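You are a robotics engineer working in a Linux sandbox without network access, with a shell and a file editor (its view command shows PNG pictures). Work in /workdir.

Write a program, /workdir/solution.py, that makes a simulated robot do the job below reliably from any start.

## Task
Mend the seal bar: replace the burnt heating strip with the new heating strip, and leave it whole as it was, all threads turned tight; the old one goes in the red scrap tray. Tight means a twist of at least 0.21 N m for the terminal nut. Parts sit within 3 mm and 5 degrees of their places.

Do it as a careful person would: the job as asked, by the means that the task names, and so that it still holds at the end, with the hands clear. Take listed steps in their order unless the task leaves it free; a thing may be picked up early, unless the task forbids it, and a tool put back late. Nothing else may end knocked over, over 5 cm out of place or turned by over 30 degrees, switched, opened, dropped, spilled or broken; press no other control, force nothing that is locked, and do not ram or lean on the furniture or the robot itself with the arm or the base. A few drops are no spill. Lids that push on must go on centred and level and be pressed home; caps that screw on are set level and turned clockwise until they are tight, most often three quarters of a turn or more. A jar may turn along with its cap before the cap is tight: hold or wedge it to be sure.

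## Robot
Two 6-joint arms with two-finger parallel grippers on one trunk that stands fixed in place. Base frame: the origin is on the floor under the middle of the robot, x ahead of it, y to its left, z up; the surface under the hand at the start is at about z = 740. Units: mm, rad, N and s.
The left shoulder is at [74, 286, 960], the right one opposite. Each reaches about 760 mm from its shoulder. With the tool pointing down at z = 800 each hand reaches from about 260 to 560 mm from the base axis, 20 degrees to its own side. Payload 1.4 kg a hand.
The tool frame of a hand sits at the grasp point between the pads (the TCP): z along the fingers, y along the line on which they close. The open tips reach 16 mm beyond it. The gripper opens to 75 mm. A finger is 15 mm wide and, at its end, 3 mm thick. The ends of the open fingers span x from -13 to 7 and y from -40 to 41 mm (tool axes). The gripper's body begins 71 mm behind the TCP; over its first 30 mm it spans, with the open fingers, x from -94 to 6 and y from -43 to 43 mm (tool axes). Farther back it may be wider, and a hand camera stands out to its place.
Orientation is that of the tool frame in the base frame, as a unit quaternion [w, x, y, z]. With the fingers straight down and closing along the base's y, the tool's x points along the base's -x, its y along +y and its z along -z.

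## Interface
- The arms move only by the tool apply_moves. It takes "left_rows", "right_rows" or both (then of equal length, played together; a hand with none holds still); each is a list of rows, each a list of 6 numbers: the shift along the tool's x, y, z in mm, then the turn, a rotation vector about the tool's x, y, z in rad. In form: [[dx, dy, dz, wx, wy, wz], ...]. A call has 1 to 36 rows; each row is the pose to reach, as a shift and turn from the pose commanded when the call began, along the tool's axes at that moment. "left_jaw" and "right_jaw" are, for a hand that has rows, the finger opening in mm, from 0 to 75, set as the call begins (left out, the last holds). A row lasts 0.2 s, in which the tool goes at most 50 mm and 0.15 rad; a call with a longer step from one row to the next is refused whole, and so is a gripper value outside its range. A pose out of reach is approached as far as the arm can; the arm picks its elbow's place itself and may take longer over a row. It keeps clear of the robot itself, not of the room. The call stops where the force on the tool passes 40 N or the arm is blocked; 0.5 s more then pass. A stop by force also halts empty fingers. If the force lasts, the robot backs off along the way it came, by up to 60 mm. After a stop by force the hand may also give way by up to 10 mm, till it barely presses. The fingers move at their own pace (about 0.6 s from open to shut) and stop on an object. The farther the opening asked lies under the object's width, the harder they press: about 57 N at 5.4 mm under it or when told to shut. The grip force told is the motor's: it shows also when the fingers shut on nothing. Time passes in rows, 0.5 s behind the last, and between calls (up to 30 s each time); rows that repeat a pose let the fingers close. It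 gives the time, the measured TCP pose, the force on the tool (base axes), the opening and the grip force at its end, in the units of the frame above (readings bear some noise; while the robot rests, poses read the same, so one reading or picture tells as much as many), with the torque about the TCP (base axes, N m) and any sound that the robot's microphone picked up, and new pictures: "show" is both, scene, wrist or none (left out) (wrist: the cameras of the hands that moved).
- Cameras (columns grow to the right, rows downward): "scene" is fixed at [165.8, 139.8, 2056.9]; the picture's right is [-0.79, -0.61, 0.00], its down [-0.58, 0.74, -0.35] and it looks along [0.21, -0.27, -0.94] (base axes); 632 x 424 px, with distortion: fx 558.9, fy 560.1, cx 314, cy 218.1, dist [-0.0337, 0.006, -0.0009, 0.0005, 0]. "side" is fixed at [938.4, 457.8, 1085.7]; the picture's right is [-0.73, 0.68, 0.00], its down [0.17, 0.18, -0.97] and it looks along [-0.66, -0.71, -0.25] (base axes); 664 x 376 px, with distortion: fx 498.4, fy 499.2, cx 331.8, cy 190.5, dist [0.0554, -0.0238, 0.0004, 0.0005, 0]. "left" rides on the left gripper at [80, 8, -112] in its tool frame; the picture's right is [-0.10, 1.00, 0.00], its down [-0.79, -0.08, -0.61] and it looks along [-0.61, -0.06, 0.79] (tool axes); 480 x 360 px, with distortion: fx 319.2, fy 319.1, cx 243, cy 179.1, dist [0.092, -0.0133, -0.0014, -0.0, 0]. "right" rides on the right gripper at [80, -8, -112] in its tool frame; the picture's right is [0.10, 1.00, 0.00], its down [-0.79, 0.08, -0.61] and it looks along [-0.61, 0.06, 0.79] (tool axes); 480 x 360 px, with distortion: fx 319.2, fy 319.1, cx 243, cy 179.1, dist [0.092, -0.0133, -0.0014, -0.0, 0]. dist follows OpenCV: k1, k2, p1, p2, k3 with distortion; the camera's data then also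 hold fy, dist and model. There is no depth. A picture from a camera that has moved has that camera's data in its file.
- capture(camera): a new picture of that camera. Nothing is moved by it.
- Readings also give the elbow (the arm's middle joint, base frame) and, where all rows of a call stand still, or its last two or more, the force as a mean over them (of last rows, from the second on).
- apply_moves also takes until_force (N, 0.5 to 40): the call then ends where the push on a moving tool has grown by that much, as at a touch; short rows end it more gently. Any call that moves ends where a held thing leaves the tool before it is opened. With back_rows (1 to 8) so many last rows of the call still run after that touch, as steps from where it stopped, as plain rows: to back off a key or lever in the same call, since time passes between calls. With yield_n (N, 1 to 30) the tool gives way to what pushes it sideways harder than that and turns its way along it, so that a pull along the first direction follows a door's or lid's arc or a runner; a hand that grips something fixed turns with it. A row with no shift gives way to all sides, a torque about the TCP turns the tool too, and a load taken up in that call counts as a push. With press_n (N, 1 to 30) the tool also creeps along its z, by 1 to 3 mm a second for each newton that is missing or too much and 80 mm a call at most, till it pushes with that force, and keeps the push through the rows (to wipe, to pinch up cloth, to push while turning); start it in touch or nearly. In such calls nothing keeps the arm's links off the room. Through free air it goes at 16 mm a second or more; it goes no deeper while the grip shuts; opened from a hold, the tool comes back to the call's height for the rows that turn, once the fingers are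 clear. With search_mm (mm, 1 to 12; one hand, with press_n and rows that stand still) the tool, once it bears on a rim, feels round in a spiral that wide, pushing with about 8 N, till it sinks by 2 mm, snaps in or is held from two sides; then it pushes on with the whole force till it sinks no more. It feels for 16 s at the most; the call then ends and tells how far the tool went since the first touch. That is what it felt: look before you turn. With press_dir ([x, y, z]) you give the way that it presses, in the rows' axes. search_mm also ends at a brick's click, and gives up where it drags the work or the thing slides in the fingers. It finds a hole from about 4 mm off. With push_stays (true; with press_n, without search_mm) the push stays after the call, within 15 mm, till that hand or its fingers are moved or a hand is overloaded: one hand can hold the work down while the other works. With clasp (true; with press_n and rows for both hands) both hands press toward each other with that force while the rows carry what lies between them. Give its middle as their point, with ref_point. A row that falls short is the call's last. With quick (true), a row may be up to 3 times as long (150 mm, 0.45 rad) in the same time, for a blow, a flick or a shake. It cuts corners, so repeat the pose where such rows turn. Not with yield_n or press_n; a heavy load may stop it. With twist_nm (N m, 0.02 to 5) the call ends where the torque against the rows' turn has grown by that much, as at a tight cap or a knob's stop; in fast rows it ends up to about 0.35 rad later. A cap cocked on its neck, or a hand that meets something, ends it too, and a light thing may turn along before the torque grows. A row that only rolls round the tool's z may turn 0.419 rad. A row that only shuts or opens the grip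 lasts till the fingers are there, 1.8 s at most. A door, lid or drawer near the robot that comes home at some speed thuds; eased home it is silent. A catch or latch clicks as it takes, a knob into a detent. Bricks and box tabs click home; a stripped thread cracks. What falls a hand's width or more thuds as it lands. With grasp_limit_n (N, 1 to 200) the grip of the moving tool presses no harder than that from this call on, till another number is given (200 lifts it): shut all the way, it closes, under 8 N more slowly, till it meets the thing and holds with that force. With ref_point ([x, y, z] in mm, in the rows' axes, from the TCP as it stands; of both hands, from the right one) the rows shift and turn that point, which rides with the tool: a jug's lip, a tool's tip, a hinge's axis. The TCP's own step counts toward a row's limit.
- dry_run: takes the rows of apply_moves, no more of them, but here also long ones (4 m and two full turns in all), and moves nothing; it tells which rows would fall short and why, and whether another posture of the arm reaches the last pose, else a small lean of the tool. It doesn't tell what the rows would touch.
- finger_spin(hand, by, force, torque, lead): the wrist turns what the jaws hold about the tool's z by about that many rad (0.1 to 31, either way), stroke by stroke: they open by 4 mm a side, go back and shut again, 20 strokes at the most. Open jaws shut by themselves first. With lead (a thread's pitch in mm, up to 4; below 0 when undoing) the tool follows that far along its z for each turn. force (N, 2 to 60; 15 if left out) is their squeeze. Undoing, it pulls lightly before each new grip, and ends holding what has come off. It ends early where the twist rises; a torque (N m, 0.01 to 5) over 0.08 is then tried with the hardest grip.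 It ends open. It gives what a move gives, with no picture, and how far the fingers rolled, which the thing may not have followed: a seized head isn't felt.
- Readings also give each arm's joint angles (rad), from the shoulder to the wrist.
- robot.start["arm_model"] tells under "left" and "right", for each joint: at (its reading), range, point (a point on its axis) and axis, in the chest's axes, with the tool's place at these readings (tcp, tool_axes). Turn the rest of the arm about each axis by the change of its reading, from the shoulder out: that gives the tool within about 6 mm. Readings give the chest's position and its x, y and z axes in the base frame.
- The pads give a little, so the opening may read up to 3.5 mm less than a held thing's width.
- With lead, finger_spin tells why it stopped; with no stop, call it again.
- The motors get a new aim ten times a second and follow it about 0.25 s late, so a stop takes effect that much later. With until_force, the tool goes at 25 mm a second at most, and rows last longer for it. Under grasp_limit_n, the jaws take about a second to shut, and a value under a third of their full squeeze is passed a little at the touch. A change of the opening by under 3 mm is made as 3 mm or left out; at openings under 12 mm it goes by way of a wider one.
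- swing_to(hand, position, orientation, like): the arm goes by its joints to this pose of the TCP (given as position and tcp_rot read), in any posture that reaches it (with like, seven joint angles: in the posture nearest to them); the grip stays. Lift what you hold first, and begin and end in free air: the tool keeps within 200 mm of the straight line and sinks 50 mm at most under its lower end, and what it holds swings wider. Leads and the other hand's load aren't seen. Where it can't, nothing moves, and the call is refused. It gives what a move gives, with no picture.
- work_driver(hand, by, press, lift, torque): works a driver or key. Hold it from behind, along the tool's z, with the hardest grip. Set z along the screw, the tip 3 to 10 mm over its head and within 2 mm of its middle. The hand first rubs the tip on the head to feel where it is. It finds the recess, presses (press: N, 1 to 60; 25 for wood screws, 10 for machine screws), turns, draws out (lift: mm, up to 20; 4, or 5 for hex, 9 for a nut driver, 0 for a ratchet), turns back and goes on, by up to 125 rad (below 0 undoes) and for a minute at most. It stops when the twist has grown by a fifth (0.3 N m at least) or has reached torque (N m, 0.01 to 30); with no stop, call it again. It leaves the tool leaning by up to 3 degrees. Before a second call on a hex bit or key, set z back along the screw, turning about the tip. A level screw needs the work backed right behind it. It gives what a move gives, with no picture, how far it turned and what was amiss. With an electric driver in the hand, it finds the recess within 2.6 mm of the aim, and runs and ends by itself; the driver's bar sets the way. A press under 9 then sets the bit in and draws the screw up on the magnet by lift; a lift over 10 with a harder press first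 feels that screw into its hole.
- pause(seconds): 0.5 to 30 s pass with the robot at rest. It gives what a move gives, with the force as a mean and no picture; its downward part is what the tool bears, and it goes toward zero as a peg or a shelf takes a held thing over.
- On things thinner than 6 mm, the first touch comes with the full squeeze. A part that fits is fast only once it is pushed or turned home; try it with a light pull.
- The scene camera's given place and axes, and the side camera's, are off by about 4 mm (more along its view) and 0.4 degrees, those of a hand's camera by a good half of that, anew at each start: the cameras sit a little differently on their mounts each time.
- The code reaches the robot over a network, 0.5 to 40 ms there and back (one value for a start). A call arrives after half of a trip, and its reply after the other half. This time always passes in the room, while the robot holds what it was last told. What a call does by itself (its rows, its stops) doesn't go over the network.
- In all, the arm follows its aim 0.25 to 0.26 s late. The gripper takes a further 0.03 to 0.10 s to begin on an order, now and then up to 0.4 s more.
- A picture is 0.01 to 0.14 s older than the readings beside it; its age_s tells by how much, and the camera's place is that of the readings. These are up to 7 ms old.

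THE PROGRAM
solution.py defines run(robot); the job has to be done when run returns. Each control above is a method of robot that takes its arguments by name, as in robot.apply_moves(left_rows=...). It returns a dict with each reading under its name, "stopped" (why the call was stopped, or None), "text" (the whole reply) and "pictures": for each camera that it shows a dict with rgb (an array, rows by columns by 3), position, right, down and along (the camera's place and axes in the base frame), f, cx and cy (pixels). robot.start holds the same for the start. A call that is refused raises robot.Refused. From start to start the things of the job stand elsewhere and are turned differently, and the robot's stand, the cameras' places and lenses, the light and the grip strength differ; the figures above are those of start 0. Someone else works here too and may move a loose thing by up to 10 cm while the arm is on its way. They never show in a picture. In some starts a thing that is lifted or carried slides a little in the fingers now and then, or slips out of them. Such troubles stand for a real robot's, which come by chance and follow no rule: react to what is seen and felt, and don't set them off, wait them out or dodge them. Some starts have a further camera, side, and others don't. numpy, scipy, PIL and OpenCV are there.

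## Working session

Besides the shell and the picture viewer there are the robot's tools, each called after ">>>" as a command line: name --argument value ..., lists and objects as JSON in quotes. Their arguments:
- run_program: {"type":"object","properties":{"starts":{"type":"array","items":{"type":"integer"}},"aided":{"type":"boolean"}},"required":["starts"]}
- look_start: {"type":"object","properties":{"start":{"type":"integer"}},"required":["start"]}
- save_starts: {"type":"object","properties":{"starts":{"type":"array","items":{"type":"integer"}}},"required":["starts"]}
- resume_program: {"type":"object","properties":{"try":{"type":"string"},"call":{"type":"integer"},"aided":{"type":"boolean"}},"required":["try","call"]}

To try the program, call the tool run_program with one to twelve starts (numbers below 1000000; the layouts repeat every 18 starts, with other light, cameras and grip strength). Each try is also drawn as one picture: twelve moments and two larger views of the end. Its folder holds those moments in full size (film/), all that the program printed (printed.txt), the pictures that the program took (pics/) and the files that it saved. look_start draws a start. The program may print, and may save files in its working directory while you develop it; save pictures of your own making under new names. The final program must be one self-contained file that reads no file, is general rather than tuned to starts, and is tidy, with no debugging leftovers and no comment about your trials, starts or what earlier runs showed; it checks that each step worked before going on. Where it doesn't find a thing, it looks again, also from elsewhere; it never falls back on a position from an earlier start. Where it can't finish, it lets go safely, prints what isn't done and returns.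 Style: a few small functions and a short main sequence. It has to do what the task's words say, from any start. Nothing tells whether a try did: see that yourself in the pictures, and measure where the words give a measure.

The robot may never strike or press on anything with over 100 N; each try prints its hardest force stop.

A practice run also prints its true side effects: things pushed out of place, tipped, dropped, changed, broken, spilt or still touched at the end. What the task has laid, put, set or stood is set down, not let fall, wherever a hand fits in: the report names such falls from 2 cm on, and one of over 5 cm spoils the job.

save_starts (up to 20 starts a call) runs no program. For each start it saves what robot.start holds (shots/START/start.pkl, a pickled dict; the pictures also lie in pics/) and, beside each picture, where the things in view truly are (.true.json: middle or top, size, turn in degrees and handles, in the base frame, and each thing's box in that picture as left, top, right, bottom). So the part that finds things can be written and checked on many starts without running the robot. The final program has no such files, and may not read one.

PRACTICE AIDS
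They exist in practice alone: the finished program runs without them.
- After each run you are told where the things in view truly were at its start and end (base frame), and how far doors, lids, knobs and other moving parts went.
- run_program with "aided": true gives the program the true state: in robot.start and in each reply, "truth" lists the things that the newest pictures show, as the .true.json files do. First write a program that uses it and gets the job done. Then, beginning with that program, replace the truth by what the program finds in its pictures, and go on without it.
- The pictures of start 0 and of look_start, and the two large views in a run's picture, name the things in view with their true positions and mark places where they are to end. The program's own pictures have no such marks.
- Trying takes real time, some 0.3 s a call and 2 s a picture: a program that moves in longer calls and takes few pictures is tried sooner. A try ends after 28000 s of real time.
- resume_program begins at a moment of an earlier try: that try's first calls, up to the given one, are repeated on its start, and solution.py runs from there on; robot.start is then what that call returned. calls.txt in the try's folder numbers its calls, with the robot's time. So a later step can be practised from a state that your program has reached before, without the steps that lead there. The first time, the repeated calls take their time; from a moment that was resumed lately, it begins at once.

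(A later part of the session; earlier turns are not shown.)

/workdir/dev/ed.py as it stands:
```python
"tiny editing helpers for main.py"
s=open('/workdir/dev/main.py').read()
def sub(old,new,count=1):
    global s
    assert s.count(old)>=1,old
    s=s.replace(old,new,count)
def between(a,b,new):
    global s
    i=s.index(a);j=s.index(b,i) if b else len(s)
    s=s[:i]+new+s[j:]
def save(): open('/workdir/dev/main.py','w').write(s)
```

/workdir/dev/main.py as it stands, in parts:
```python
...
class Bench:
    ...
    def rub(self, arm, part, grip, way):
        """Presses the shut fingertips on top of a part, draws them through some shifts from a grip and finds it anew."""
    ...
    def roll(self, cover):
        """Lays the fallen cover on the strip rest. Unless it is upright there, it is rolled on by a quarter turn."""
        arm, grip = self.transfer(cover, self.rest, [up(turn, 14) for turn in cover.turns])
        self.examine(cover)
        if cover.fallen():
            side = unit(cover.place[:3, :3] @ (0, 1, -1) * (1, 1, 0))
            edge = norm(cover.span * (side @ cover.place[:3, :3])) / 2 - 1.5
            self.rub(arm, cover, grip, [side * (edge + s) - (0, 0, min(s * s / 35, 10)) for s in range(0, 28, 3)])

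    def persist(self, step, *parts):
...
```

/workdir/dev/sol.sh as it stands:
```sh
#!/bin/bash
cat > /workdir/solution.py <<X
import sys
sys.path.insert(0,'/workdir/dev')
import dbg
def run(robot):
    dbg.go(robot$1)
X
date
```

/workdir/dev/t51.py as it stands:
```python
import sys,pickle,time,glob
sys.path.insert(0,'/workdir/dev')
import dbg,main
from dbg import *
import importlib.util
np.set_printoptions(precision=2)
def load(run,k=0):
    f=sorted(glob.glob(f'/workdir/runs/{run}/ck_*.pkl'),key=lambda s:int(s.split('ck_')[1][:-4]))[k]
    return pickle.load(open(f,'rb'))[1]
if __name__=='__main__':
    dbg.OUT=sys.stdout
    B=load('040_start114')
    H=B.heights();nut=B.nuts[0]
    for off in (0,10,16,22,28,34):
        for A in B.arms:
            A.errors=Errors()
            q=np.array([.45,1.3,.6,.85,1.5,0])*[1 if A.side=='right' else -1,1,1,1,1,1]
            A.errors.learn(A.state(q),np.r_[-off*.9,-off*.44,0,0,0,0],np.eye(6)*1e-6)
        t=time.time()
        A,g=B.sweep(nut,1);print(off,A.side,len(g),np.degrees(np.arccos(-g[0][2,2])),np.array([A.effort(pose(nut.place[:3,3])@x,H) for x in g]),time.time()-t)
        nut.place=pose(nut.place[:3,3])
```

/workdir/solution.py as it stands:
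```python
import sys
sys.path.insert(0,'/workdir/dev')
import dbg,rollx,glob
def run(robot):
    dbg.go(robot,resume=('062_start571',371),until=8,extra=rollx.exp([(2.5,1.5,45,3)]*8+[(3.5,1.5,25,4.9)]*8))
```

```bash
cd /workdir/dev && python - <<'E'
from ed import *
sub("""            edge = norm(cover.span * (side @ cover.place[:3, :3])) / 2 - 1.5
            self.rub(arm, cover, grip, [side * (edge + s) - (0, 0, min(s * s / 35, 10)) for s in range(0, 28, 3)])
""","""            edge = norm(cover.span * (side @ cover.place[:3, :3])) / 2 - (2.5 if cover.place[2, 2] > -0.7 else 1.5)
            arc = [side * (edge + s) - (0, 0, 1.5 + min(s * s / 45, 11)) for s in range(0, 28, 3)]
            self.rub(arm, cover, grip, [side * edge, *arc])
""")
save()
E
cat dbg.py; cat story.py; ./sol.sh ",drops=(5,8),carried=0.7,until=9"
```

```text
"dev wrapper: logging, overlays, checkpoints"
import sys,time,pickle,traceback
sys.path.insert(0,'/workdir/dev')
import main
from main import *
np.set_printoptions(suppress=True,precision=1,linewidth=220)
deg=np.radians
def overlay(view, movers, others=(), k=2, gain=0.7):
    o = Outline(view, list(movers), list(others))
    im = cv2.resize((255 * (view.rgb[..., ::-1] / 255) ** gain).astype(np.uint8), None, fx=k, fy=k, interpolation=cv2.INTER_CUBIC)
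    if len(o.P):
        off, found = o.measure(2.5)
        for p, d, f in zip(view.pixels(o.xy), off, found):
            cv2.circle(im, tuple(np.round(((p + .5) * k - .5) * 8).astype(int)), 8, (255, 0, 0) if f > .4 and abs(d) < 1 else (0, 0, 255), -1, cv2.LINE_AA, 3)
    return im
def six(v): return '(%.1f %.1f %.1f|%.1f %.1f %.1f)'%(*v[:3],*np.degrees(v[3:]))
def yaw_of(T): return np.degrees(np.arctan2(T[1,0],T[0,0]))
class Logged:
    def __init__(s, robot):
        s.robot, s.start, s.Refused, s.log, s.n = robot, robot.start, robot.Refused, [dict(call='start', r=robot.start,n=0)], 0
    def __getattr__(s, name):
        if name.startswith('__'): raise AttributeError(name)
        def f(**kw):
            r = getattr(s.robot, name)(**kw); s.n += 1
            s.log.append(dict(call=name, kw=kw, r=r, n=s.n))
            odd=[k for k in r if ' ' in k and not k.startswith(('left_','right_','chest','stops so far')) and 'joints allow' not in k]
            if r.get('stopped') or odd: say('  !!',s.n,(r.get('stopped') or '').split(';')[0],[(k,r[k]) for k in odd if not k.startswith('stopped')][:4])
            return r
        return f
    def __reduce__(s): return (type(None), ())
    def truths(s,*names):
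        r=[l['r'] for l in s.log if 'truth' in l['r'] and l['r'].get('pictures')]
        return [(t['name'][:9],t.get('centre'),t.get('yaw'),t.get('tilt')) for t in r[-1]['truth'] if 'centre' in t and any(n in t['name'] for n in names)] if r else ''
OUT=None;R=None;last={};FITS=[]
SOLIDS={'jig':'JIG','seal bar':'BAR','scrap tray':'TRAY','strip rest':'REST','new strip':'NEW_STRIP','burnt strip':'OLD_STRIP','cover':'COVER','end clamp':'CLAMP','terminal nut':'NUT','palm':'PALM','stand':'STAND'}
def slim(p): return (p.name+('' if p.name!='finger' else '+' if p.solids[0].corners[:,1].max()>1 else '-'),p.place.copy())
def fat(name,place): return Part(name,main.FINGERS[1 if name[-1]=='+' else -1] if name.startswith('finger') else getattr(main,SOLIDS[name]),place)
def records(run):
    log={l['n']:l['r'] for l in pickle.load(open(f'/workdir/runs/{run}/log.pkl','rb'))}
    for f in pickle.load(open(f'/workdir/runs/{run}/fits.pkl','rb')):
        r=log[f['n']];f=dict(f)
        if not r.get('pictures'): continue
        f['view']=View(list(r['pictures'].values())[0],f['place']);f['truth']=r.get('truth');f['camera']=list(r['pictures'])[0]
        f['movers']=[fat(*p) for p in f['movers']];f['others']=[fat(*p) for p in f['others']];yield f
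def say(*a):
    print(*a,file=OUT,flush=True)
def patch(cls,name):
    def deco(f):
        old=getattr(cls,name)
        setattr(cls,name,lambda *a,**k:f(old,*a,**k))
    return deco
@patch(main,'fit')
def _(old,view,movers,*a,**k):
    r=old(view,movers,*a,**k);last.setdefault('fits',[]).append((movers[0].name,r[1]))
    FITS.append(dict(n=R.n if R else 0,place=view.place.copy(),movers=[slim(p) for p in movers],others=[slim(p) for p in a[0]],args=a[1:],kw=k,result=r));return r
@patch(main,'search')
def _(old,view,movers,*a):
    rs=list(old(view,movers,*a));say('  search',movers[0].name,' | '.join('%.2f %s %.1f'%(w,(m@movers[0].place)[:3,3],yaw_of(m@movers[0].place)) for w,m in rs));return rs
@patch(main,'likely_places')
def _(old,view,movers,odds,backdrop=None):
    rs=list(old(view,movers,odds,backdrop))
    if backdrop: say('  changes',R.n,movers[0].name,' | '.join('%.2f %s %.0f'%(w,P[:2,3],yaw_of(P)) for w,P in rs))
    return rs
@patch(Arm,'orient')
def _(old,A,*a):
    T=A.where();n=len(last.setdefault('fits',[]));r=old(A,*a)
    if any(f[1] for f in last['fits'][n:]): last['line']+=' | jig '+'/'.join('%.2f'%f[1] for f in last['fits'][n:])+(' arm'+six(gap(A.where(),T)) if r else ' unclear')
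    return r
@patch(Arm,'sight')
def _(old,A,movers,others,doubt,*a):
    T=A.where();m=old(A,movers,others,doubt,*a);sh=last['fits'][-1][1];P=movers[0].place
    if sh: last['line']+=' | %s %.2f'%(movers[0].name[:9],sh)+('' if m is None else ' %.1f %.1f %.1f %.1f°'%(*gap(m@P,P)[:3],np.degrees(gap(m@P,P)[5]))+(' pitch %.1f'%np.degrees((m@P)[2,0]) if abs((m@P)[2,0])>1e-3 else ''))
    return m
@patch(Arm,'sight_load')
def _(old,A,others):
    F=flat(z=12);H=A.gripped;n=len(last['fits']);alone=last.get('line') is None
    if alone: last['line']=''
    try: old(A,others)
    finally:
        last['line']+=' | load '+'/'.join('%.2f'%f[1] for f in last['fits'][n:])+six(gap(inv(F)@A.hold@inv(H)@F,np.eye(4)))
        if alone: say('  held',R.n,last['line']);last['line']=None;cv2.imwrite(f'ov_{R.n:03d}.jpg',overlay(A.view,[A.load],A.hand()))
@patch(Bench,'check_far_end')
def _(old,B,part):
    try: return old(B,part)
    finally:
        fs=[f for f in FITS[-2:] if f['movers'][0][0]==part.name]
        say('  far end',' | '.join('%.2f %s'%(f['result'][1],carry(inv(part.place)@f['result'][0]@part.place,(part.tail,0,0))-(part.tail,0,0)) for f in fs))
@patch(Arm,'picture')
def _(old,A):
    m=A.mount;old(A);last['view']=v=A.view
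    if not A.errors.errors: say('  fingers %.2f'%last['fits'][-1][1],six(gap(A.mount,m)))
    return v
@patch(Bench,'look')
def _(old,B,A,*t,**k):
    last['line']=''
    try: return old(B,A,*t,**k)
    finally:
        if A.load:
            P=inv(B.bar.place)@A.load.place;e={'new strip':-158,'cover':-144}.get(A.load.name,0)
            if abs(P[1,3])<10: last['line']+=' at %s'%carry(P,(e,0,0))+(' far %s'%carry(P,(-e,0,0)) if e else '')
        say('  look',R.n,last['line']+'');last['line']=None;cv2.imwrite(f'ov_{R.n:03d}.jpg',overlay(last['view'],B.parts,A.hand()))
@patch(Arm,'move')
def _(old,A,*g,**k):
    try: return old(A,*g,**k)
    finally:
        r=R.log[-1]['r']
        if VERBOSE and k.get('pace')!=4 and (k.get('pace',35)<8 or len(g)>2 or not g or VERBOSE>1) and A.side+'_opening' in r:
            say('    move',R.n,A.side[0],six(gap(A.where(),g[-1])) if g else '','F',np.array(r[A.side+'_ft_force']),'M %.2f jaw %.1f'%(A.twist,A.opening))
@patch(Bench,'plan')
def _(old,B,part,support,places):
    t=time.time();c,A,grip,turn,k=r=old(B,part,support,places);P=support.place@places[k]
    say('  plan %.1fs cost %.1f'%(time.time()-t,c),A.side,'lean %.0f'%np.degrees(np.arccos(-grip[2,2])),'grip',grip[:3,3],'to',P[:3,3],'%.0f'%yaw_of(P));return r
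@patch(Bench,'face')
def _(old,B,nut,way):
    A,g=r=old(B,nut,way);say('  face',A.side,'lean %.0f'%np.degrees(np.arccos(-g[0][2,2])),len(g));return r
VERBOSE=1
def _mishap(self,*a):
    Exception.__init__(self,*a);say('  MISHAP',R.n,*a,'<'.join(f.name for f in traceback.extract_stack()[-2:-9:-1] if f.filename.endswith('main.py')))
Mishap.__init__=_mishap
@patch(Bench,'offset')
def _(old,B,part,seat):
    P=inv(B.bar.place@seat)@part.place;say('    at',old(B,part,seat),carry(P,(part.tail,0,0)) if part.tail else '');return old(B,part,seat)
def lie(P): return '%s yaw %.0f z-axis %s'%(P[:3,3],yaw_of(P),np.round(P[:3,2]*100).astype(int))
@patch(Bench,'likeliest')
def _(old,B,A,part,*a):
    n0=len(FITS);r=old(B,A,part,*a);best={}
    for f in FITS[n0:]:
        z=f['movers'][0][1][2,:3];k='U' if z[2]>.9 else 'D' if z[2]<-.9 else 'L' if z[1]>.9 else 'R' if z[1]<-.9 else 'E' if abs(z[0])>.9 else 'T';best[k]=max(best.get(k,0),f['result'][1])
    del FITS[n0:];last['ways']=last.get('ways','')+' {'+' '.join('%s%.0f'%(k,v*100) for k,v in best.items())+'}';return r
@patch(Bench,'pin')
def _(old,B,A,part,*a):
    ways=last.pop('ways','')
    if last.get('line') is not None: return old(B,A,part,*a)
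    last['line']=''
    try: return old(B,A,part,*a)
    finally:
        say('  pin',R.n,last['line'],lie(part.place),'astray'*int(part.astray),ways,R.truths(part.name[:3] if part.tail>150 else part.name[-4:]));last['line']=None
        cv2.imwrite(f'ov_{R.n:03d}.jpg',overlay(A.view,B.parts,A.hand()))
@patch(Bench,'take')
def _(old,B,A,part,grip):
    if part.fallen() and not part.tail:
        G=part.refuge[0].place@part.refuge[1];say('  tumble',A.side,'lean %.0f -> %.0f'%tuple(np.degrees(np.arcsin((P@grip)[2,0]*-1)) for P in (part.place,G)),'to',lie(G))
    return old(B,A,part,grip)
View.__getstate__=lambda v:{k:x for k,x in v.__dict__.items() if k not in ('rgb','slopes')}
def _set(v,d): v.__dict__.update(d,rgb=d['pic']['rgb'].astype(np.float32),slopes={})
View.__setstate__=_set
def refresh(B):
    if isinstance(B.at_first[0],View): B.at_first=[B.at_first[0]]*3,B.at_first[1]
    F=Bench(type('X',(),dict(start=pickle.load(open('/workdir/shots/0/start.pkl','rb')))))
    def allparts(b): return [b.jig,b.bar,b.tray,b.rest,b.new,b.old,b.cover,*b.clamps,*b.nuts]
    for p,f in zip(allparts(B),allparts(F)): p.__dict__.update({k:v for k,v in f.__dict__.items() if k!='place' and (k not in ('lay','refuge','lost','astray','undone') or k not in p.__dict__)})
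    for o,f in [(B,F),*zip(B.arms,F.arms)]: o.__dict__.update({k:v for k,v in f.__dict__.items() if k not in o.__dict__})
    B.arms[1].other,B.arms[0].other=B.arms
    return B
def go(robot,resume=None,until=None,extra=None,back=0,drops=(),carried=0.25):
    global OUT,R,DICE
    DICE=np.random.default_rng(int(sum(p['rgb'].sum() for p in robot.start.get('pictures',{}).values()))+len(drops))
    OUT=open('dbg.txt','w');R=robot=Logged(robot);first=0
    try:
        if resume:
            R.n=resume[1];first,B=pickle.load(open('/workdir/runs/%s/ck_%d.pkl'%resume,'rb'));B.robot=R;first-=back
            for A in B.arms:
                A.robot=R
                if 'tucked' in A.__dict__: A.aside=0 if A.__dict__.pop('tucked') else None
            refresh(B)
        else: B=Bench(R)
        steps=steps_of(B)
        for k in range(first,until or len(steps)):
            name,step,*parts=steps[k];say('STEP',k,name,'n=%d t=%.0f'%(R.n,R.log[-1]['r'].get('t',0)))
            last['drop']=k in drops and ('carry' if DICE.random()<carried else 'rise')
            B.persist(step,*parts)
            say('  truth',R.truths('heating','cover','end clamp','terminal'))
            for A in B.arms: A.view=None
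            pickle.dump((k+1,B),open(f'ck_{R.n}.pkl','wb'))
        if extra: extra(B)
        else: B.withdraw()
        say('DONE')
    except Exception as e:
        say(traceback.format_exc());print('FAILED',repr(e))
    finally:
        pickle.dump(R.log,open('log.pkl','wb'));pickle.dump(FITS,open('fits.pkl','wb'))
TRACE=0
def trace(A,what):
    if TRACE:
        r=R.capture(camera=A.side);cv2.imwrite(f'tr_{R.n:03d}.jpg',r['pictures'][A.side]['rgb'][...,::-1])
        say('    trace',R.n,what,'tip z %.1f'%carry(A.where(),(0,0,14.7))[2],R.truths('end clamp','terminal'))
@patch(Bench,'stroke')
def _(old,B,A,*a,**k):
    r=old(B,A,*a,**k);trace(A,'stroke');return r
@patch(Bench,'swing_back')
def _(old,B,A,*a,**k):
    r=old(B,A,*a,**k);trace(A,'back');return r
@patch(Bench,'creep')
def _(old,B,A,*a,**k):
    r=old(B,A,*a,**k)
    if r: trace(A,'crept')
    return r

def touch(B):
    "how deep are the fingertips truly"
    nut=B.nuts[0]
    for A in B.arms:
        for lean in deg([0,30]):
            H=B.heights()
            c=[(A.strain(T,H)+min(abs(norm(s[:2,3]-e[:2])-80)+abs(gap(s,flat(yaw=np.arctan2(*(e-s[:3,3])[1::-1])))[5])*60 for e in carry(B.bar.place,[(-140,0,0),(140,0,0)]))/20,T) for s in B.spots(nut) if norm(s[:2,3]-B.bar.place[:2,3])<260 for T in [s@pinch((0,0,0),0,lean)]]
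            cost,T=min(c,key=lambda x:x[0])
            if cost>4: continue
            B.use(A,T[:3,3]);A.goto(up(T,110),jaw=30);B.look(A);A.goto(up(T,25));B.look(A)
            zs=[]
            for z in (8,6,4,2,0,-2,-4,-6):
                A.move(up(T,z),pace=2);zs.append(carry(A.where(),(-1.2+6.1*lean,0,14.7))[2]-TABLE)
            B.look(A)
            say('TOUCH',A.side,'lean %.0f'%np.degrees(lean),np.array(zs),'seen',np.array([min(p.corners()[:,2]) for p in A.hand()[:2]])-TABLE,'F',R.log[-2]['r'][A.side+'_ft_force'])
            A.rise()
    B.withdraw()

def drop(A):
    last['drop']=None;P=A.load.place
    for jaw in (A.opening+3.5,0): A.read(R.apply_moves(**{A.side+'_rows':[[0]*6],A.side+'_jaw':float(jaw)}))
    R.pause(seconds=2);R.capture(camera='scene')
    say('  DROP',A.load.name,'at',P[:3,3],'->',R.truths(A.load.name[:3] if A.load.tail>150 else A.load.name[-4:]));raise Mishap('dropped')
@patch(Arm,'rise')
def _(old,A,**k):
    if A.load and last.get('drop')=='rise':
        A.move(up(A.where(),DICE.uniform(28,50)),pace=7);drop(A)
    return old(A,**k)
@patch(Arm,'goto')
def _(old,A,*g,**k):
    if A.load and last.get('drop')=='carry':
        path=A.track(g,20);A.send(A.led(path[:int(DICE.uniform(0,1)*len(path))+1]));drop(A)
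    return old(A,*g,**k)
@patch(Bench,'rub')
def _(old,B,A,part,grip,way):
    say('  drag',R.n,A.side,part.name,np.array(way[0]),np.array(way[-1]));return old(B,A,part,grip,way)
"compact story of the mishaps: story.py RUN [from_step [to_step]]"
import sys,re
run=sys.argv[1];a=int((sys.argv+[0])[2]);b=int(sys.argv[3]) if len(sys.argv)>3 else 99
k=0;out=[];prev=''
for l in open(f'/workdir/runs/{run}/dbg.txt'):
    w=l.split()
    if not w: continue
    if w[0]=='STEP': k=int(w[1]);o='\nS%d'%k
    elif w[0]=='DROP': o='DROP'
    elif w[0]=='MISHAP': o='' if w[2]=='dropped' or 'cost<' in l else '!%s:%s'%(w[1],'unseen' if 'not seen' in l else 'missed' if 'missed' in l else 'left' if 'left the' in l else 'force' if 'force' in l else ' '.join(w[3:-1])[-22:])+(('<'+w[-1].split('<')[1]) if 'not seen' in l or 'reach' in l else '')
    elif w[0]=='drag': v=re.findall(r'\[([^]]*)\]',l);o='%s%s(%s)'%('DRAG' if not any(map(float,v[0].split())) else 'ROLL',w[1],','.join('%.0f'%float(x) for x in v[1].split()[:2]))
    elif w[0]=='tumble': o='TUMBLE'
    elif w[0]=='pin':
        m=re.search(r'\| [a-z ]+ ([\d.]+)[^[]*\[([^]]*)\] yaw (\S+) z-axis \[([^]]*)\] ?(astray)?',l);t=re.search(r"\[([\d., -]+)\], ([\d.-]+), (\d+)\)",l)
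        import math
        o='%s[%s t%.0f%s %s|%s]'%(w[1],','.join('%.0f'%float(x) for x in m[2].split()),math.degrees(math.acos(min(1,max(-1,float(m[4].split()[2])/100)))),'a'*bool(m[5]),m[1][1:],(','.join('%.0f'%float(x) for x in t[1].split(','))+' t'+t[3]) if t else '')
        if prev=='pin' and a<=k<=b: out.pop()
    else: continue
    prev=w[0]
    if a<=k<=b and o: out.append(o)
print(run,' '.join(out))
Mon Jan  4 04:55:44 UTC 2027
```

>>> run_program --starts '[568,1823,2400,2405,2411,2416]' --aided true

```text
start 568: the program ran to its end; ended at 848 s after 365 calls; force stops 0; side effects: none; picture: runs/065_start568/film.png
truly, at the start (base frame, mm): new heating strip middle [484.0, 61.0, 756.0], turned -90.0 degrees; non-stick cover middle [406.0, -35.0, 775.0], turned -90.0 degrees; end clamp middle [406.0, 115.0, 787.0], turned -90.0 degrees; end clamp middle [406.0, -185.0, 787.0], turned 90.0 degrees; terminal nut middle [406.0, 123.0, 802.0], turned -90.0 degrees; terminal nut middle [406.0, -193.0, 802.0], turned -90.0 degrees; scrap top [296.0, -76.0, 744.0], turned -90.0 degrees; red scrap tray middle [296.0, -76.0, 752.0], turned -90.0 degrees; seal bar middle [406.0, -35.0, 775.0], turned -90.0 degrees; strip rest middle [509.0, 61.0, 747.0], turned -90.0 degrees; dash type block middle [297.0, -498.0, 761.0], turned -90.0 degrees; leaflet middle [721.0, -132.0, 873.0], turned -95.0 degrees; figure six type block middle [363.0, -498.0, 761.0], turned -90.0 degrees
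truly, at the end (base frame, mm): new heating strip middle [406.0, -35.0, 778.0], turned -90.0 degrees; non-stick cover middle [405.0, -36.0, 775.0], turned -90.0 degrees; end clamp middle [513.0, -253.0, 747.0], turned -135.0 degrees; end clamp middle [294.0, 177.0, 747.0], turned 113.0 degrees; terminal nut middle [363.0, 200.0, 748.0], turned -130.0 degrees; terminal nut middle [484.0, -191.0, 748.0], turned 116.0 degrees; burnt heating strip middle [295.0, -72.0, 746.0], turned -91.0 degrees; scrap top [296.0, -76.0, 744.0], turned -90.0 degrees; dash type block middle [297.0, -498.0, 761.0], turned -90.0 degrees; slash type block middle [297.0, -548.0, 761.0], turned -90.0 degrees; frame nut middle [266.0, -635.0, 748.0], turned 90.0 degrees; figure six type block middle [363.0, -498.0, 761.0], turned -90.0 degrees; slash type block middle [363.0, -548.0, 761.0], turned -90.0 degrees; type tray middle [396.0, -523.0, 746.0], turned -90.0 degrees; figure eight type block middle [429.0, -498.0, 761.0], turned -90.0 degrees; figure two type block middle [429.0, -548.0, 761.0], turned -90.0 degrees
dropped
the fingers missed the cover
dropped

start 1823: the program ran to its end; ended at 1207 s after 519 calls; force stops 0; side effects: none; picture: runs/065_start1823/film.png
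truly, at the start (base frame, mm): new heating strip middle [436.0, 105.0, 756.0], turned -92.0 degrees; non-stick cover middle [356.0, 115.0, 775.0], turned -90.0 degrees; end clamp middle [356.0, 266.0, 787.0], turned -90.0 degrees; end clamp middle [356.0, -35.0, 787.0], turned 90.0 degrees; terminal nut middle [356.0, 273.0, 802.0], turned -90.0 degrees; terminal nut middle [356.0, -43.0, 802.0], turned -90.0 degrees; scrap top [238.0, -4.0, 744.0], turned -79.0 degrees; red scrap tray middle [238.0, -4.0, 752.0], turned -79.0 degrees; seal bar middle [356.0, 115.0, 775.0], turned -90.0 degrees; strip rest middle [461.0, 104.0, 747.0], turned -92.0 degrees; dash type block middle [247.0, -348.0, 761.0], turned -90.0 degrees; figure six type block middle [313.0, -348.0, 761.0], turned -90.0 degrees; leaflet middle [659.0, 156.0, 873.0], turned -89.0 degrees; figure eight type block middle [379.0, -348.0, 761.0], turned -90.0 degrees; type tray middle [346.0, -373.0, 746.0], turned -90.0 degrees; figure seven type block middle [445.0, -348.0, 761.0], turned -90.0 degrees
truly, at the end (base frame, mm): new heating strip middle [356.0, 115.0, 778.0], turned -90.0 degrees; non-stick cover middle [357.0, 116.0, 775.0], turned -89.0 degrees; end clamp middle [266.0, 220.0, 747.0], turned -113.0 degrees; end clamp middle [478.0, -91.0, 747.0], turned 23.0 degrees; terminal nut middle [443.0, 314.0, 748.0], turned -132.0 degrees; terminal nut middle [357.0, -134.0, 748.0], turned -153.0 degrees; burnt heating strip middle [238.0, -3.0, 746.0], turned -79.0 degrees; scrap top [238.0, -4.0, 744.0], turned -79.0 degrees; frame nut middle [216.0, -485.0, 748.0], turned 90.0 degrees; seal bar middle [356.0, 115.0, 775.0], turned -90.0 degrees; dash type block middle [247.0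, -348.0, 761.0], turned -90.0 degrees; slash type block middle [313.0, -398.0, 761.0], turned -90.0 degrees; figure six type block middle [313.0, -348.0, 761.0], turned -90.0 degrees; type tray middle [346.0, -373.0, 746.0], turned -90.0 degrees; red scrap tray middle [238.0, -4.0, 752.0], turned -79.0 degrees; type holder middle [346.0, -635.0, 761.0], turned -90.0 degrees
dropped
dropped
the cover is not seen at its place
the left arm cannot reach its goal
the fingers missed the cover
the fingers missed the cover
the fingers missed the cover

start 2400: the program ran to its end; ended at 1017 s after 485 calls; force stops 0; side effects: none; picture: runs/065_start2400/film.png
truly, at the start (base frame, mm): new heating strip middle [537.0, -245.0, 756.0], turned -132.0 degrees; non-stick cover middle [510.0, -135.0, 775.0], turned -135.0 degrees; end clamp middle [616.0, -29.0, 787.0], turned -135.0 degrees; end clamp middle [403.0, -242.0, 787.0], turned 45.0 degrees; terminal nut middle [622.0, -23.0, 802.0], turned -135.0 degrees; terminal nut middle [398.0, -247.0, 802.0], turned -135.0 degrees; burnt heating strip middle [510.0, -135.0, 778.0], turned -135.0 degrees; scrap top [457.0, 7.0, 744.0], turned -137.0 degrees; red scrap tray middle [457.0, 7.0, 752.0], turned -137.0 degrees; seal bar middle [510.0, -135.0, 775.0], turned -135.0 degrees; strip rest middle [556.0, -261.0, 747.0], turned -132.0 degrees; figure six type block middle [152.0, -432.0, 761.0], turned -135.0 degrees; dash type block middle [105.0, -385.0, 761.0], turned -135.0 degrees; figure eight type block middle [199.0, -479.0, 761.0], turned -135.0 degrees; figure seven type block middle [245.0, -525.0, 761.0], turned -135.0 degrees; type tray middle [158.0, -473.0, 746.0], turned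 -135.0 degrees
truly, at the end (base frame, mm): new heating strip middle [510.0, -135.0, 778.0], turned -135.0 degrees; non-stick cover middle [510.0, -134.0, 775.0], turned -135.0 degrees; end clamp middle [443.0, -422.0, 747.0], turned 158.0 degrees; end clamp middle [423.0, -488.0, 747.0], turned -23.0 degrees; terminal nut middle [390.0, -396.0, 748.0], turned 36.0 degrees; terminal nut middle [357.0, -335.0, 748.0], turned 170.0 degrees; burnt heating strip middle [457.0, 3.0, 746.0], turned -137.0 degrees; scrap top [457.0, 7.0, 744.0], turned -136.0 degrees; slash type block middle [117.0, -467.0, 761.0], turned -135.0 degrees; figure two type block middle [163.0, -514.0, 761.0], turned -135.0 degrees; figure six type block middle [152.0, -432.0, 761.0], turned -135.0 degrees; dash type block middle [105.0, -385.0, 761.0], turned -135.0 degrees; figure eight type block middle [199.0, -479.0, 761.0], turned -135.0 degrees; type tray middle [158.0, -473.0, 746.0], turned -135.0 degrees; figure four type block middle [210.0, -561.0, 761.0], turned -135.0 degrees; figure seven type block middle [245.0, -525.0, 761.0], turned -135.0 degrees
dropped
the fingers missed the cover
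dropped
the right arm cannot reach its goal

start 2405: the program ran to its end; ended at 964 s after 430 calls; force stops 0; side effects: none; picture: runs/065_start2405/film.png
truly, at the start (base frame, mm): new heating strip middle [492.0, -128.0, 756.0], turned -137.0 degrees; non-stick cover middle [439.0, -64.0, 775.0], turned -135.0 degrees; end clamp middle [546.0, 42.0, 787.0], turned -135.0 degrees; end clamp middle [333.0, -171.0, 787.0], turned 45.0 degrees; terminal nut middle [551.0, 47.0, 802.0], turned -135.0 degrees; terminal nut middle [327.0, -176.0, 802.0], turned -135.0 degrees; scrap top [276.0, -32.0, 744.0], turned -132.0 degrees; red scrap tray middle [276.0, -32.0, 752.0], turned -132.0 degrees; seal bar middle [439.0, -64.0, 775.0], turned -135.0 degrees; strip rest middle [509.0, -146.0, 747.0], turned -137.0 degrees; figure six type block middle [81.0, -361.0, 761.0], turned -135.0 degrees; figure eight type block middle [128.0, -408.0, 761.0], turned -135.0 degrees; leaflet middle [626.0, -280.0, 873.0], turned -133.0 degrees; figure seven type block middle [175.0, -455.0, 761.0], turned -135.0 degrees; type tray middle [87.0, -402.0, 746.0], turned -135.0 degrees; figure four type block middle [139.0, -490.0, 761.0], turned -135.0 degrees
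truly, at the end (base frame, mm): new heating strip middle [440.0, -65.0, 778.0], turned -135.0 degrees; non-stick cover middle [440.0, -65.0, 775.0], turned -135.0 degrees; end clamp middle [329.0, -330.0, 747.0], turned 135.0 degrees; end clamp middle [270.0, -239.0, 747.0], turned 67.0 degrees; terminal nut middle [476.0, 82.0, 748.0], turned 177.0 degrees; terminal nut middle [326.0, -275.0, 748.0], turned 161.0 degrees; burnt heating strip middle [276.0, -33.0, 746.0], turned -132.0 degrees; scrap top [276.0, -31.0, 744.0], turned -132.0 degrees; figure four type block middle [139.0, -490.0, 761.0], turned -135.0 degrees; figure eight type block middle [128.0, -408.0, 761.0], turned -135.0 degrees; figure seven type block middle [175.0, -455.0, 761.0], turned -135.0 degrees; type tray middle [87.0, -402.0, 746.0], turned -135.0 degrees; figure six type block middle [81.0, -361.0, 761.0], turned -135.0 degrees; type holder middle [-98.0, -588.0, 761.0], turned -135.0 degrees; clamp frame middle [4.0, -690.0, 750.0], turned -135.0 degrees; leaflet middle [145.0, -831.0, 873.0], turned -135.0 degrees
dropped
dropped

start 2411: the program ran to its end; ended at 747 s after 316 calls; force stops 0; side effects: none; picture: runs/065_start2411/film.png
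truly, at the start (base frame, mm): new heating strip middle [405.0, -215.0, 756.0], turned -137.0 degrees; non-stick cover middle [368.0, -135.0, 775.0], turned -135.0 degrees; end clamp middle [475.0, -29.0, 787.0], turned -135.0 degrees; end clamp middle [262.0, -242.0, 787.0], turned 45.0 degrees; terminal nut middle [480.0, -23.0, 802.0], turned -135.0 degrees; terminal nut middle [257.0, -247.0, 802.0], turned -135.0 degrees; burnt heating strip middle [368.0, -135.0, 778.0], turned -135.0 degrees; scrap top [309.0, -32.0, 744.0], turned -131.0 degrees; red scrap tray middle [309.0, -32.0, 752.0], turned -131.0 degrees; seal bar middle [368.0, -135.0, 775.0], turned -135.0 degrees; strip rest middle [422.0, -233.0, 747.0], turned -137.0 degrees; leaflet middle [639.0, -287.0, 873.0], turned -133.0 degrees; figure seven type block middle [104.0, -525.0, 761.0], turned -135.0 degrees
truly, at the end (base frame, mm): new heating strip middle [369.0, -135.0, 778.0], turned -135.0 degrees; non-stick cover middle [370.0, -133.0, 775.0], turned -135.0 degrees; end clamp middle [329.0, -393.0, 747.0], turned -136.0 degrees; end clamp middle [337.0, -483.0, 747.0], turned -22.0 degrees; terminal nut middle [508.0, 86.0, 748.0], turned -179.0 degrees; terminal nut middle [271.0, -478.0, 748.0], turned 83.0 degrees; burnt heating strip middle [310.0, -33.0, 746.0], turned -132.0 degrees; scrap top [309.0, -32.0, 744.0], turned -131.0 degrees; figure eight type block middle [57.0, -479.0, 761.0], turned -135.0 degrees; figure seven type block middle [104.0, -525.0, 761.0], turned -135.0 degrees; figure two type block middle [22.0, -514.0, 761.0], turned -135.0 degrees; figure four type block middle [68.0, -561.0, 761.0], turned -135.0 degrees; slash type block middle [-25.0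, -467.0, 761.0], turned -135.0 degrees; type tray middle [16.0, -473.0, 746.0], turned -135.0 degrees; type holder middle [-169.0, -658.0, 761.0], turned -135.0 degrees; clamp frame middle [-67.0, -761.0, 750.0], turned -135.0 degrees
dropped
dropped

start 2416: the program ran to its end; ended at 894 s after 401 calls; force stops 0; side effects: none; picture: runs/065_start2416/film.png
truly, at the start (base frame, mm): new heating strip middle [443.0, -176.0, 756.0], turned -134.0 degrees; non-stick cover middle [368.0, -135.0, 775.0], turned -135.0 degrees; end clamp middle [475.0, -29.0, 787.0], turned -135.0 degrees; end clamp middle [262.0, -242.0, 787.0], turned 45.0 degrees; terminal nut middle [480.0, -23.0, 802.0], turned -135.0 degrees; terminal nut middle [257.0, -247.0, 802.0], turned -135.0 degrees; scrap top [215.0, -108.0, 744.0], turned -142.0 degrees; seal bar middle [368.0, -135.0, 775.0], turned -135.0 degrees; red scrap tray middle [215.0, -108.0, 752.0], turned -142.0 degrees; strip rest middle [461.0, -194.0, 747.0], turned -134.0 degrees; leaflet middle [606.0, -345.0, 873.0], turned -132.0 degrees; figure seven type block middle [104.0, -525.0, 761.0], turned -135.0 degrees
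truly, at the end (base frame, mm): new heating strip middle [368.0, -134.0, 778.0], turned -135.0 degrees; non-stick cover middle [369.0, -133.0, 775.0], turned -135.0 degrees; end clamp middle [367.0, 78.0, 747.0], turned -89.0 degrees; end clamp middle [302.0, -416.0, 747.0], turned 43.0 degrees; terminal nut middle [425.0, 51.0, 748.0], turned -170.0 degrees; terminal nut middle [330.0, -364.0, 748.0], turned -164.0 degrees; burnt heating strip middle [219.0, -103.0, 746.0], turned -142.0 degrees; scrap top [212.0, -104.0, 744.0], turned -141.0 degrees; figure eight type block middle [57.0, -479.0, 761.0], turned -135.0 degrees; figure seven type block middle [104.0, -525.0, 761.0], turned -135.0 degrees; figure two type block middle [22.0, -514.0, 761.0], turned -135.0 degrees; figure four type block middle [68.0, -561.0, 761.0], turned -135.0 degrees; slash type block middle [-25.0, -467.0, 761.0], turned -135.0 degrees; type tray middle [16.0, -473.0, 746.0], turned -135.0 degrees; frame nut middle [-155.0, -460.0, 748.0], turned 45.0 degrees; type holder middle [-169.0, -658.0, 761.0], turned -135.0 degrees
dropped
dropped
```

```bash
cd /workdir/dev && for r in $(ls ../runs | grep ^065); do python story.py $r 5 9; done; cat t70.py; python t70.py 065
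```

```text
065_start1823 
S5 DROP 230[490,98,754 t0 .81|484,100,762 t180] 
S6 
S7 
S8 DROP 300[415,117,751 t90 .84|401,115,751 t90] DRAG300(18,-8) 314[424,107,749 t23a .88|419,104,751 t90] !316:unseen<look 324[413,98,765 t90 .39|419,104,751 t90] !326:unseen<examine 354[459,108,760 t14a .85|459,108,765 t90] ROLL354(36,-1) !354: cannot reach its goal<move 363[459,106,760 t14a .83|459,108,765 t90] !369:missed 406[476,103,765 t90 .82|462,99,765 t90] ROLL406(32,-2) 446[474,105,765 t90 .84|460,101,765 t90] ROLL446(32,-1) 460[477,104,771 t107a .75|473,101,762 t0] !466:missed 475[490,103,762 t109a .78|476,100,762 t0] !481:missed 490[489,100,754 t0 .71|485,98,762 t0]
065_start2400 
S5 DROP 237[559,-234,769 t93a .68|565,-234,764 t11] !243:missed 255[572,-241,758 t0 .79|569,-237,762 t0] 
S6 
S7 
S8 DROP 337[536,-211,740 t0 .70|528,-204,757 t178] DRAG337(20,28) 351[546,-196,756 t180 .81|541,-191,750 t176] !359: cannot reach its goal<move 404[560,-268,770 t180 .72|555,-263,762 t180] ROLL404(28,-23) 443[566,-272,765 t90 .69|555,-262,765 t90] ROLL443(24,-22) 458[569,-273,754 t0 .73|564,-268,762 t0]
065_start2405 
S5 DROP 
S6 
S7 
S8 DROP 277[477,-100,756 t180 .60|475,-97,748 t180] DRAG277(20,0) 315[522,-144,770 t180 .66|519,-141,762 t180] ROLL315(25,-27) 353[508,-145,770 t180 .65|505,-142,762 t180] ROLL353(25,-26) 391[518,-153,765 t90 .67|510,-144,765 t90] ROLL391(22,-23) 405[522,-158,754 t0 .63|518,-155,762 t0]
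065_start2411 
S5 DROP 220[436,-262,754 t0 .78|436,-256,762 t0] 
S6 
S7 
S8 DROP 284[436,-261,754 t0 .78|436,-255,762 t0]
065_start2416 
S5 DROP 195[405,-159,760 t180 .55|408,-151,750 t164] DRAG195(18,8) 229[480,-214,770 t180 .59|481,-208,762 t180] 
S6 
S7 
S8 DROP 317[460,-198,770 t180 .67|463,-191,762 t180] ROLL317(27,-24) 355[465,-206,765 t90 .63|462,-193,765 t90] ROLL355(24,-22) 369[466,-206,754 t0 .65|468,-199,762 t0]
065_start568 
S5 DROP 205[535,64,767 t107a .78|536,58,762 t0] !213:missed 224[548,76,744 t0a .70|546,68,762 t0] 
S6 
S7 
S8 DROP 331[505,68,754 t0 .64|510,65,762 t0]
from t51 import *
for d in sorted(sum((glob.glob('/workdir/runs/%s_*'%a) for a in sys.argv[1:]),[])):
    log=pickle.load(open(d+'/log.pkl','rb'));seen={}
    for l in log:
        for t in l['r'].get('truth',[]) if l['r'].get('pictures') else []:
            if 'centre' not in t: continue
            if t['name']=='seal bar': bar=flat(*t['centre'],np.radians(t['yaw']))
            if t['name'] in ('new heating strip','non-stick cover','end clamp','terminal nut') and 'bar' in dir():
                p=carry(inv(bar),t['centre']);seen[t['name'][-5:],int(np.sign(round(p[0]/100)))]=t
    o=[]
    for (n,e),t in sorted(seen.items()):
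        p=carry(inv(bar),t['centre'])-{'clamp':(e*150.5,0,12),'l nut':(e*158,0,27),'strip':(0,0,3),'cover':(0,0,0)}[n]
        if norm(p)<15: o.append('%s %4.1f %4.1f %2.0f%s'%(n[-3:],*p,'!' if norm(p)>2.2 else ' '))
    print('%-14s'%d[14:],'|'.join(o))
065_start1823  ver -1.0  1.0  0 |rip  0.0  0.0  0 
065_start2400  ver -0.7 -0.7  0 |rip  0.0 -0.0  0 
065_start2405  ver -0.7  0.7  0 |rip -0.7  0.7  0 
065_start2411  ver -2.1 -0.7  0!|ver  0.7 -0.7  0 |rip  0.0 -0.0  0 
065_start2416  ver -1.4  0.0  0 |rip  0.0  0.0  0 
065_start568   ver  1.0 -1.0  0 |rip  0.0  0.0  0 
```

```bash
cd /workdir/dev && cp main.py main_065.py && ./sol.sh && df -h /workdir | tail -1 && python -c "
print([(s,s%18) for s in range(3000,3012)])"
```

```text
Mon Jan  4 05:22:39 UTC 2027
/dev/vda        252G   23G   59G  28% /
[(3000, 12), (3001, 13), (3002, 14), (3003, 15), (3004, 16), (3005, 17), (3006, 0), (3007, 1), (3008, 2), (3009, 3), (3010, 4), (3011, 5)]
```

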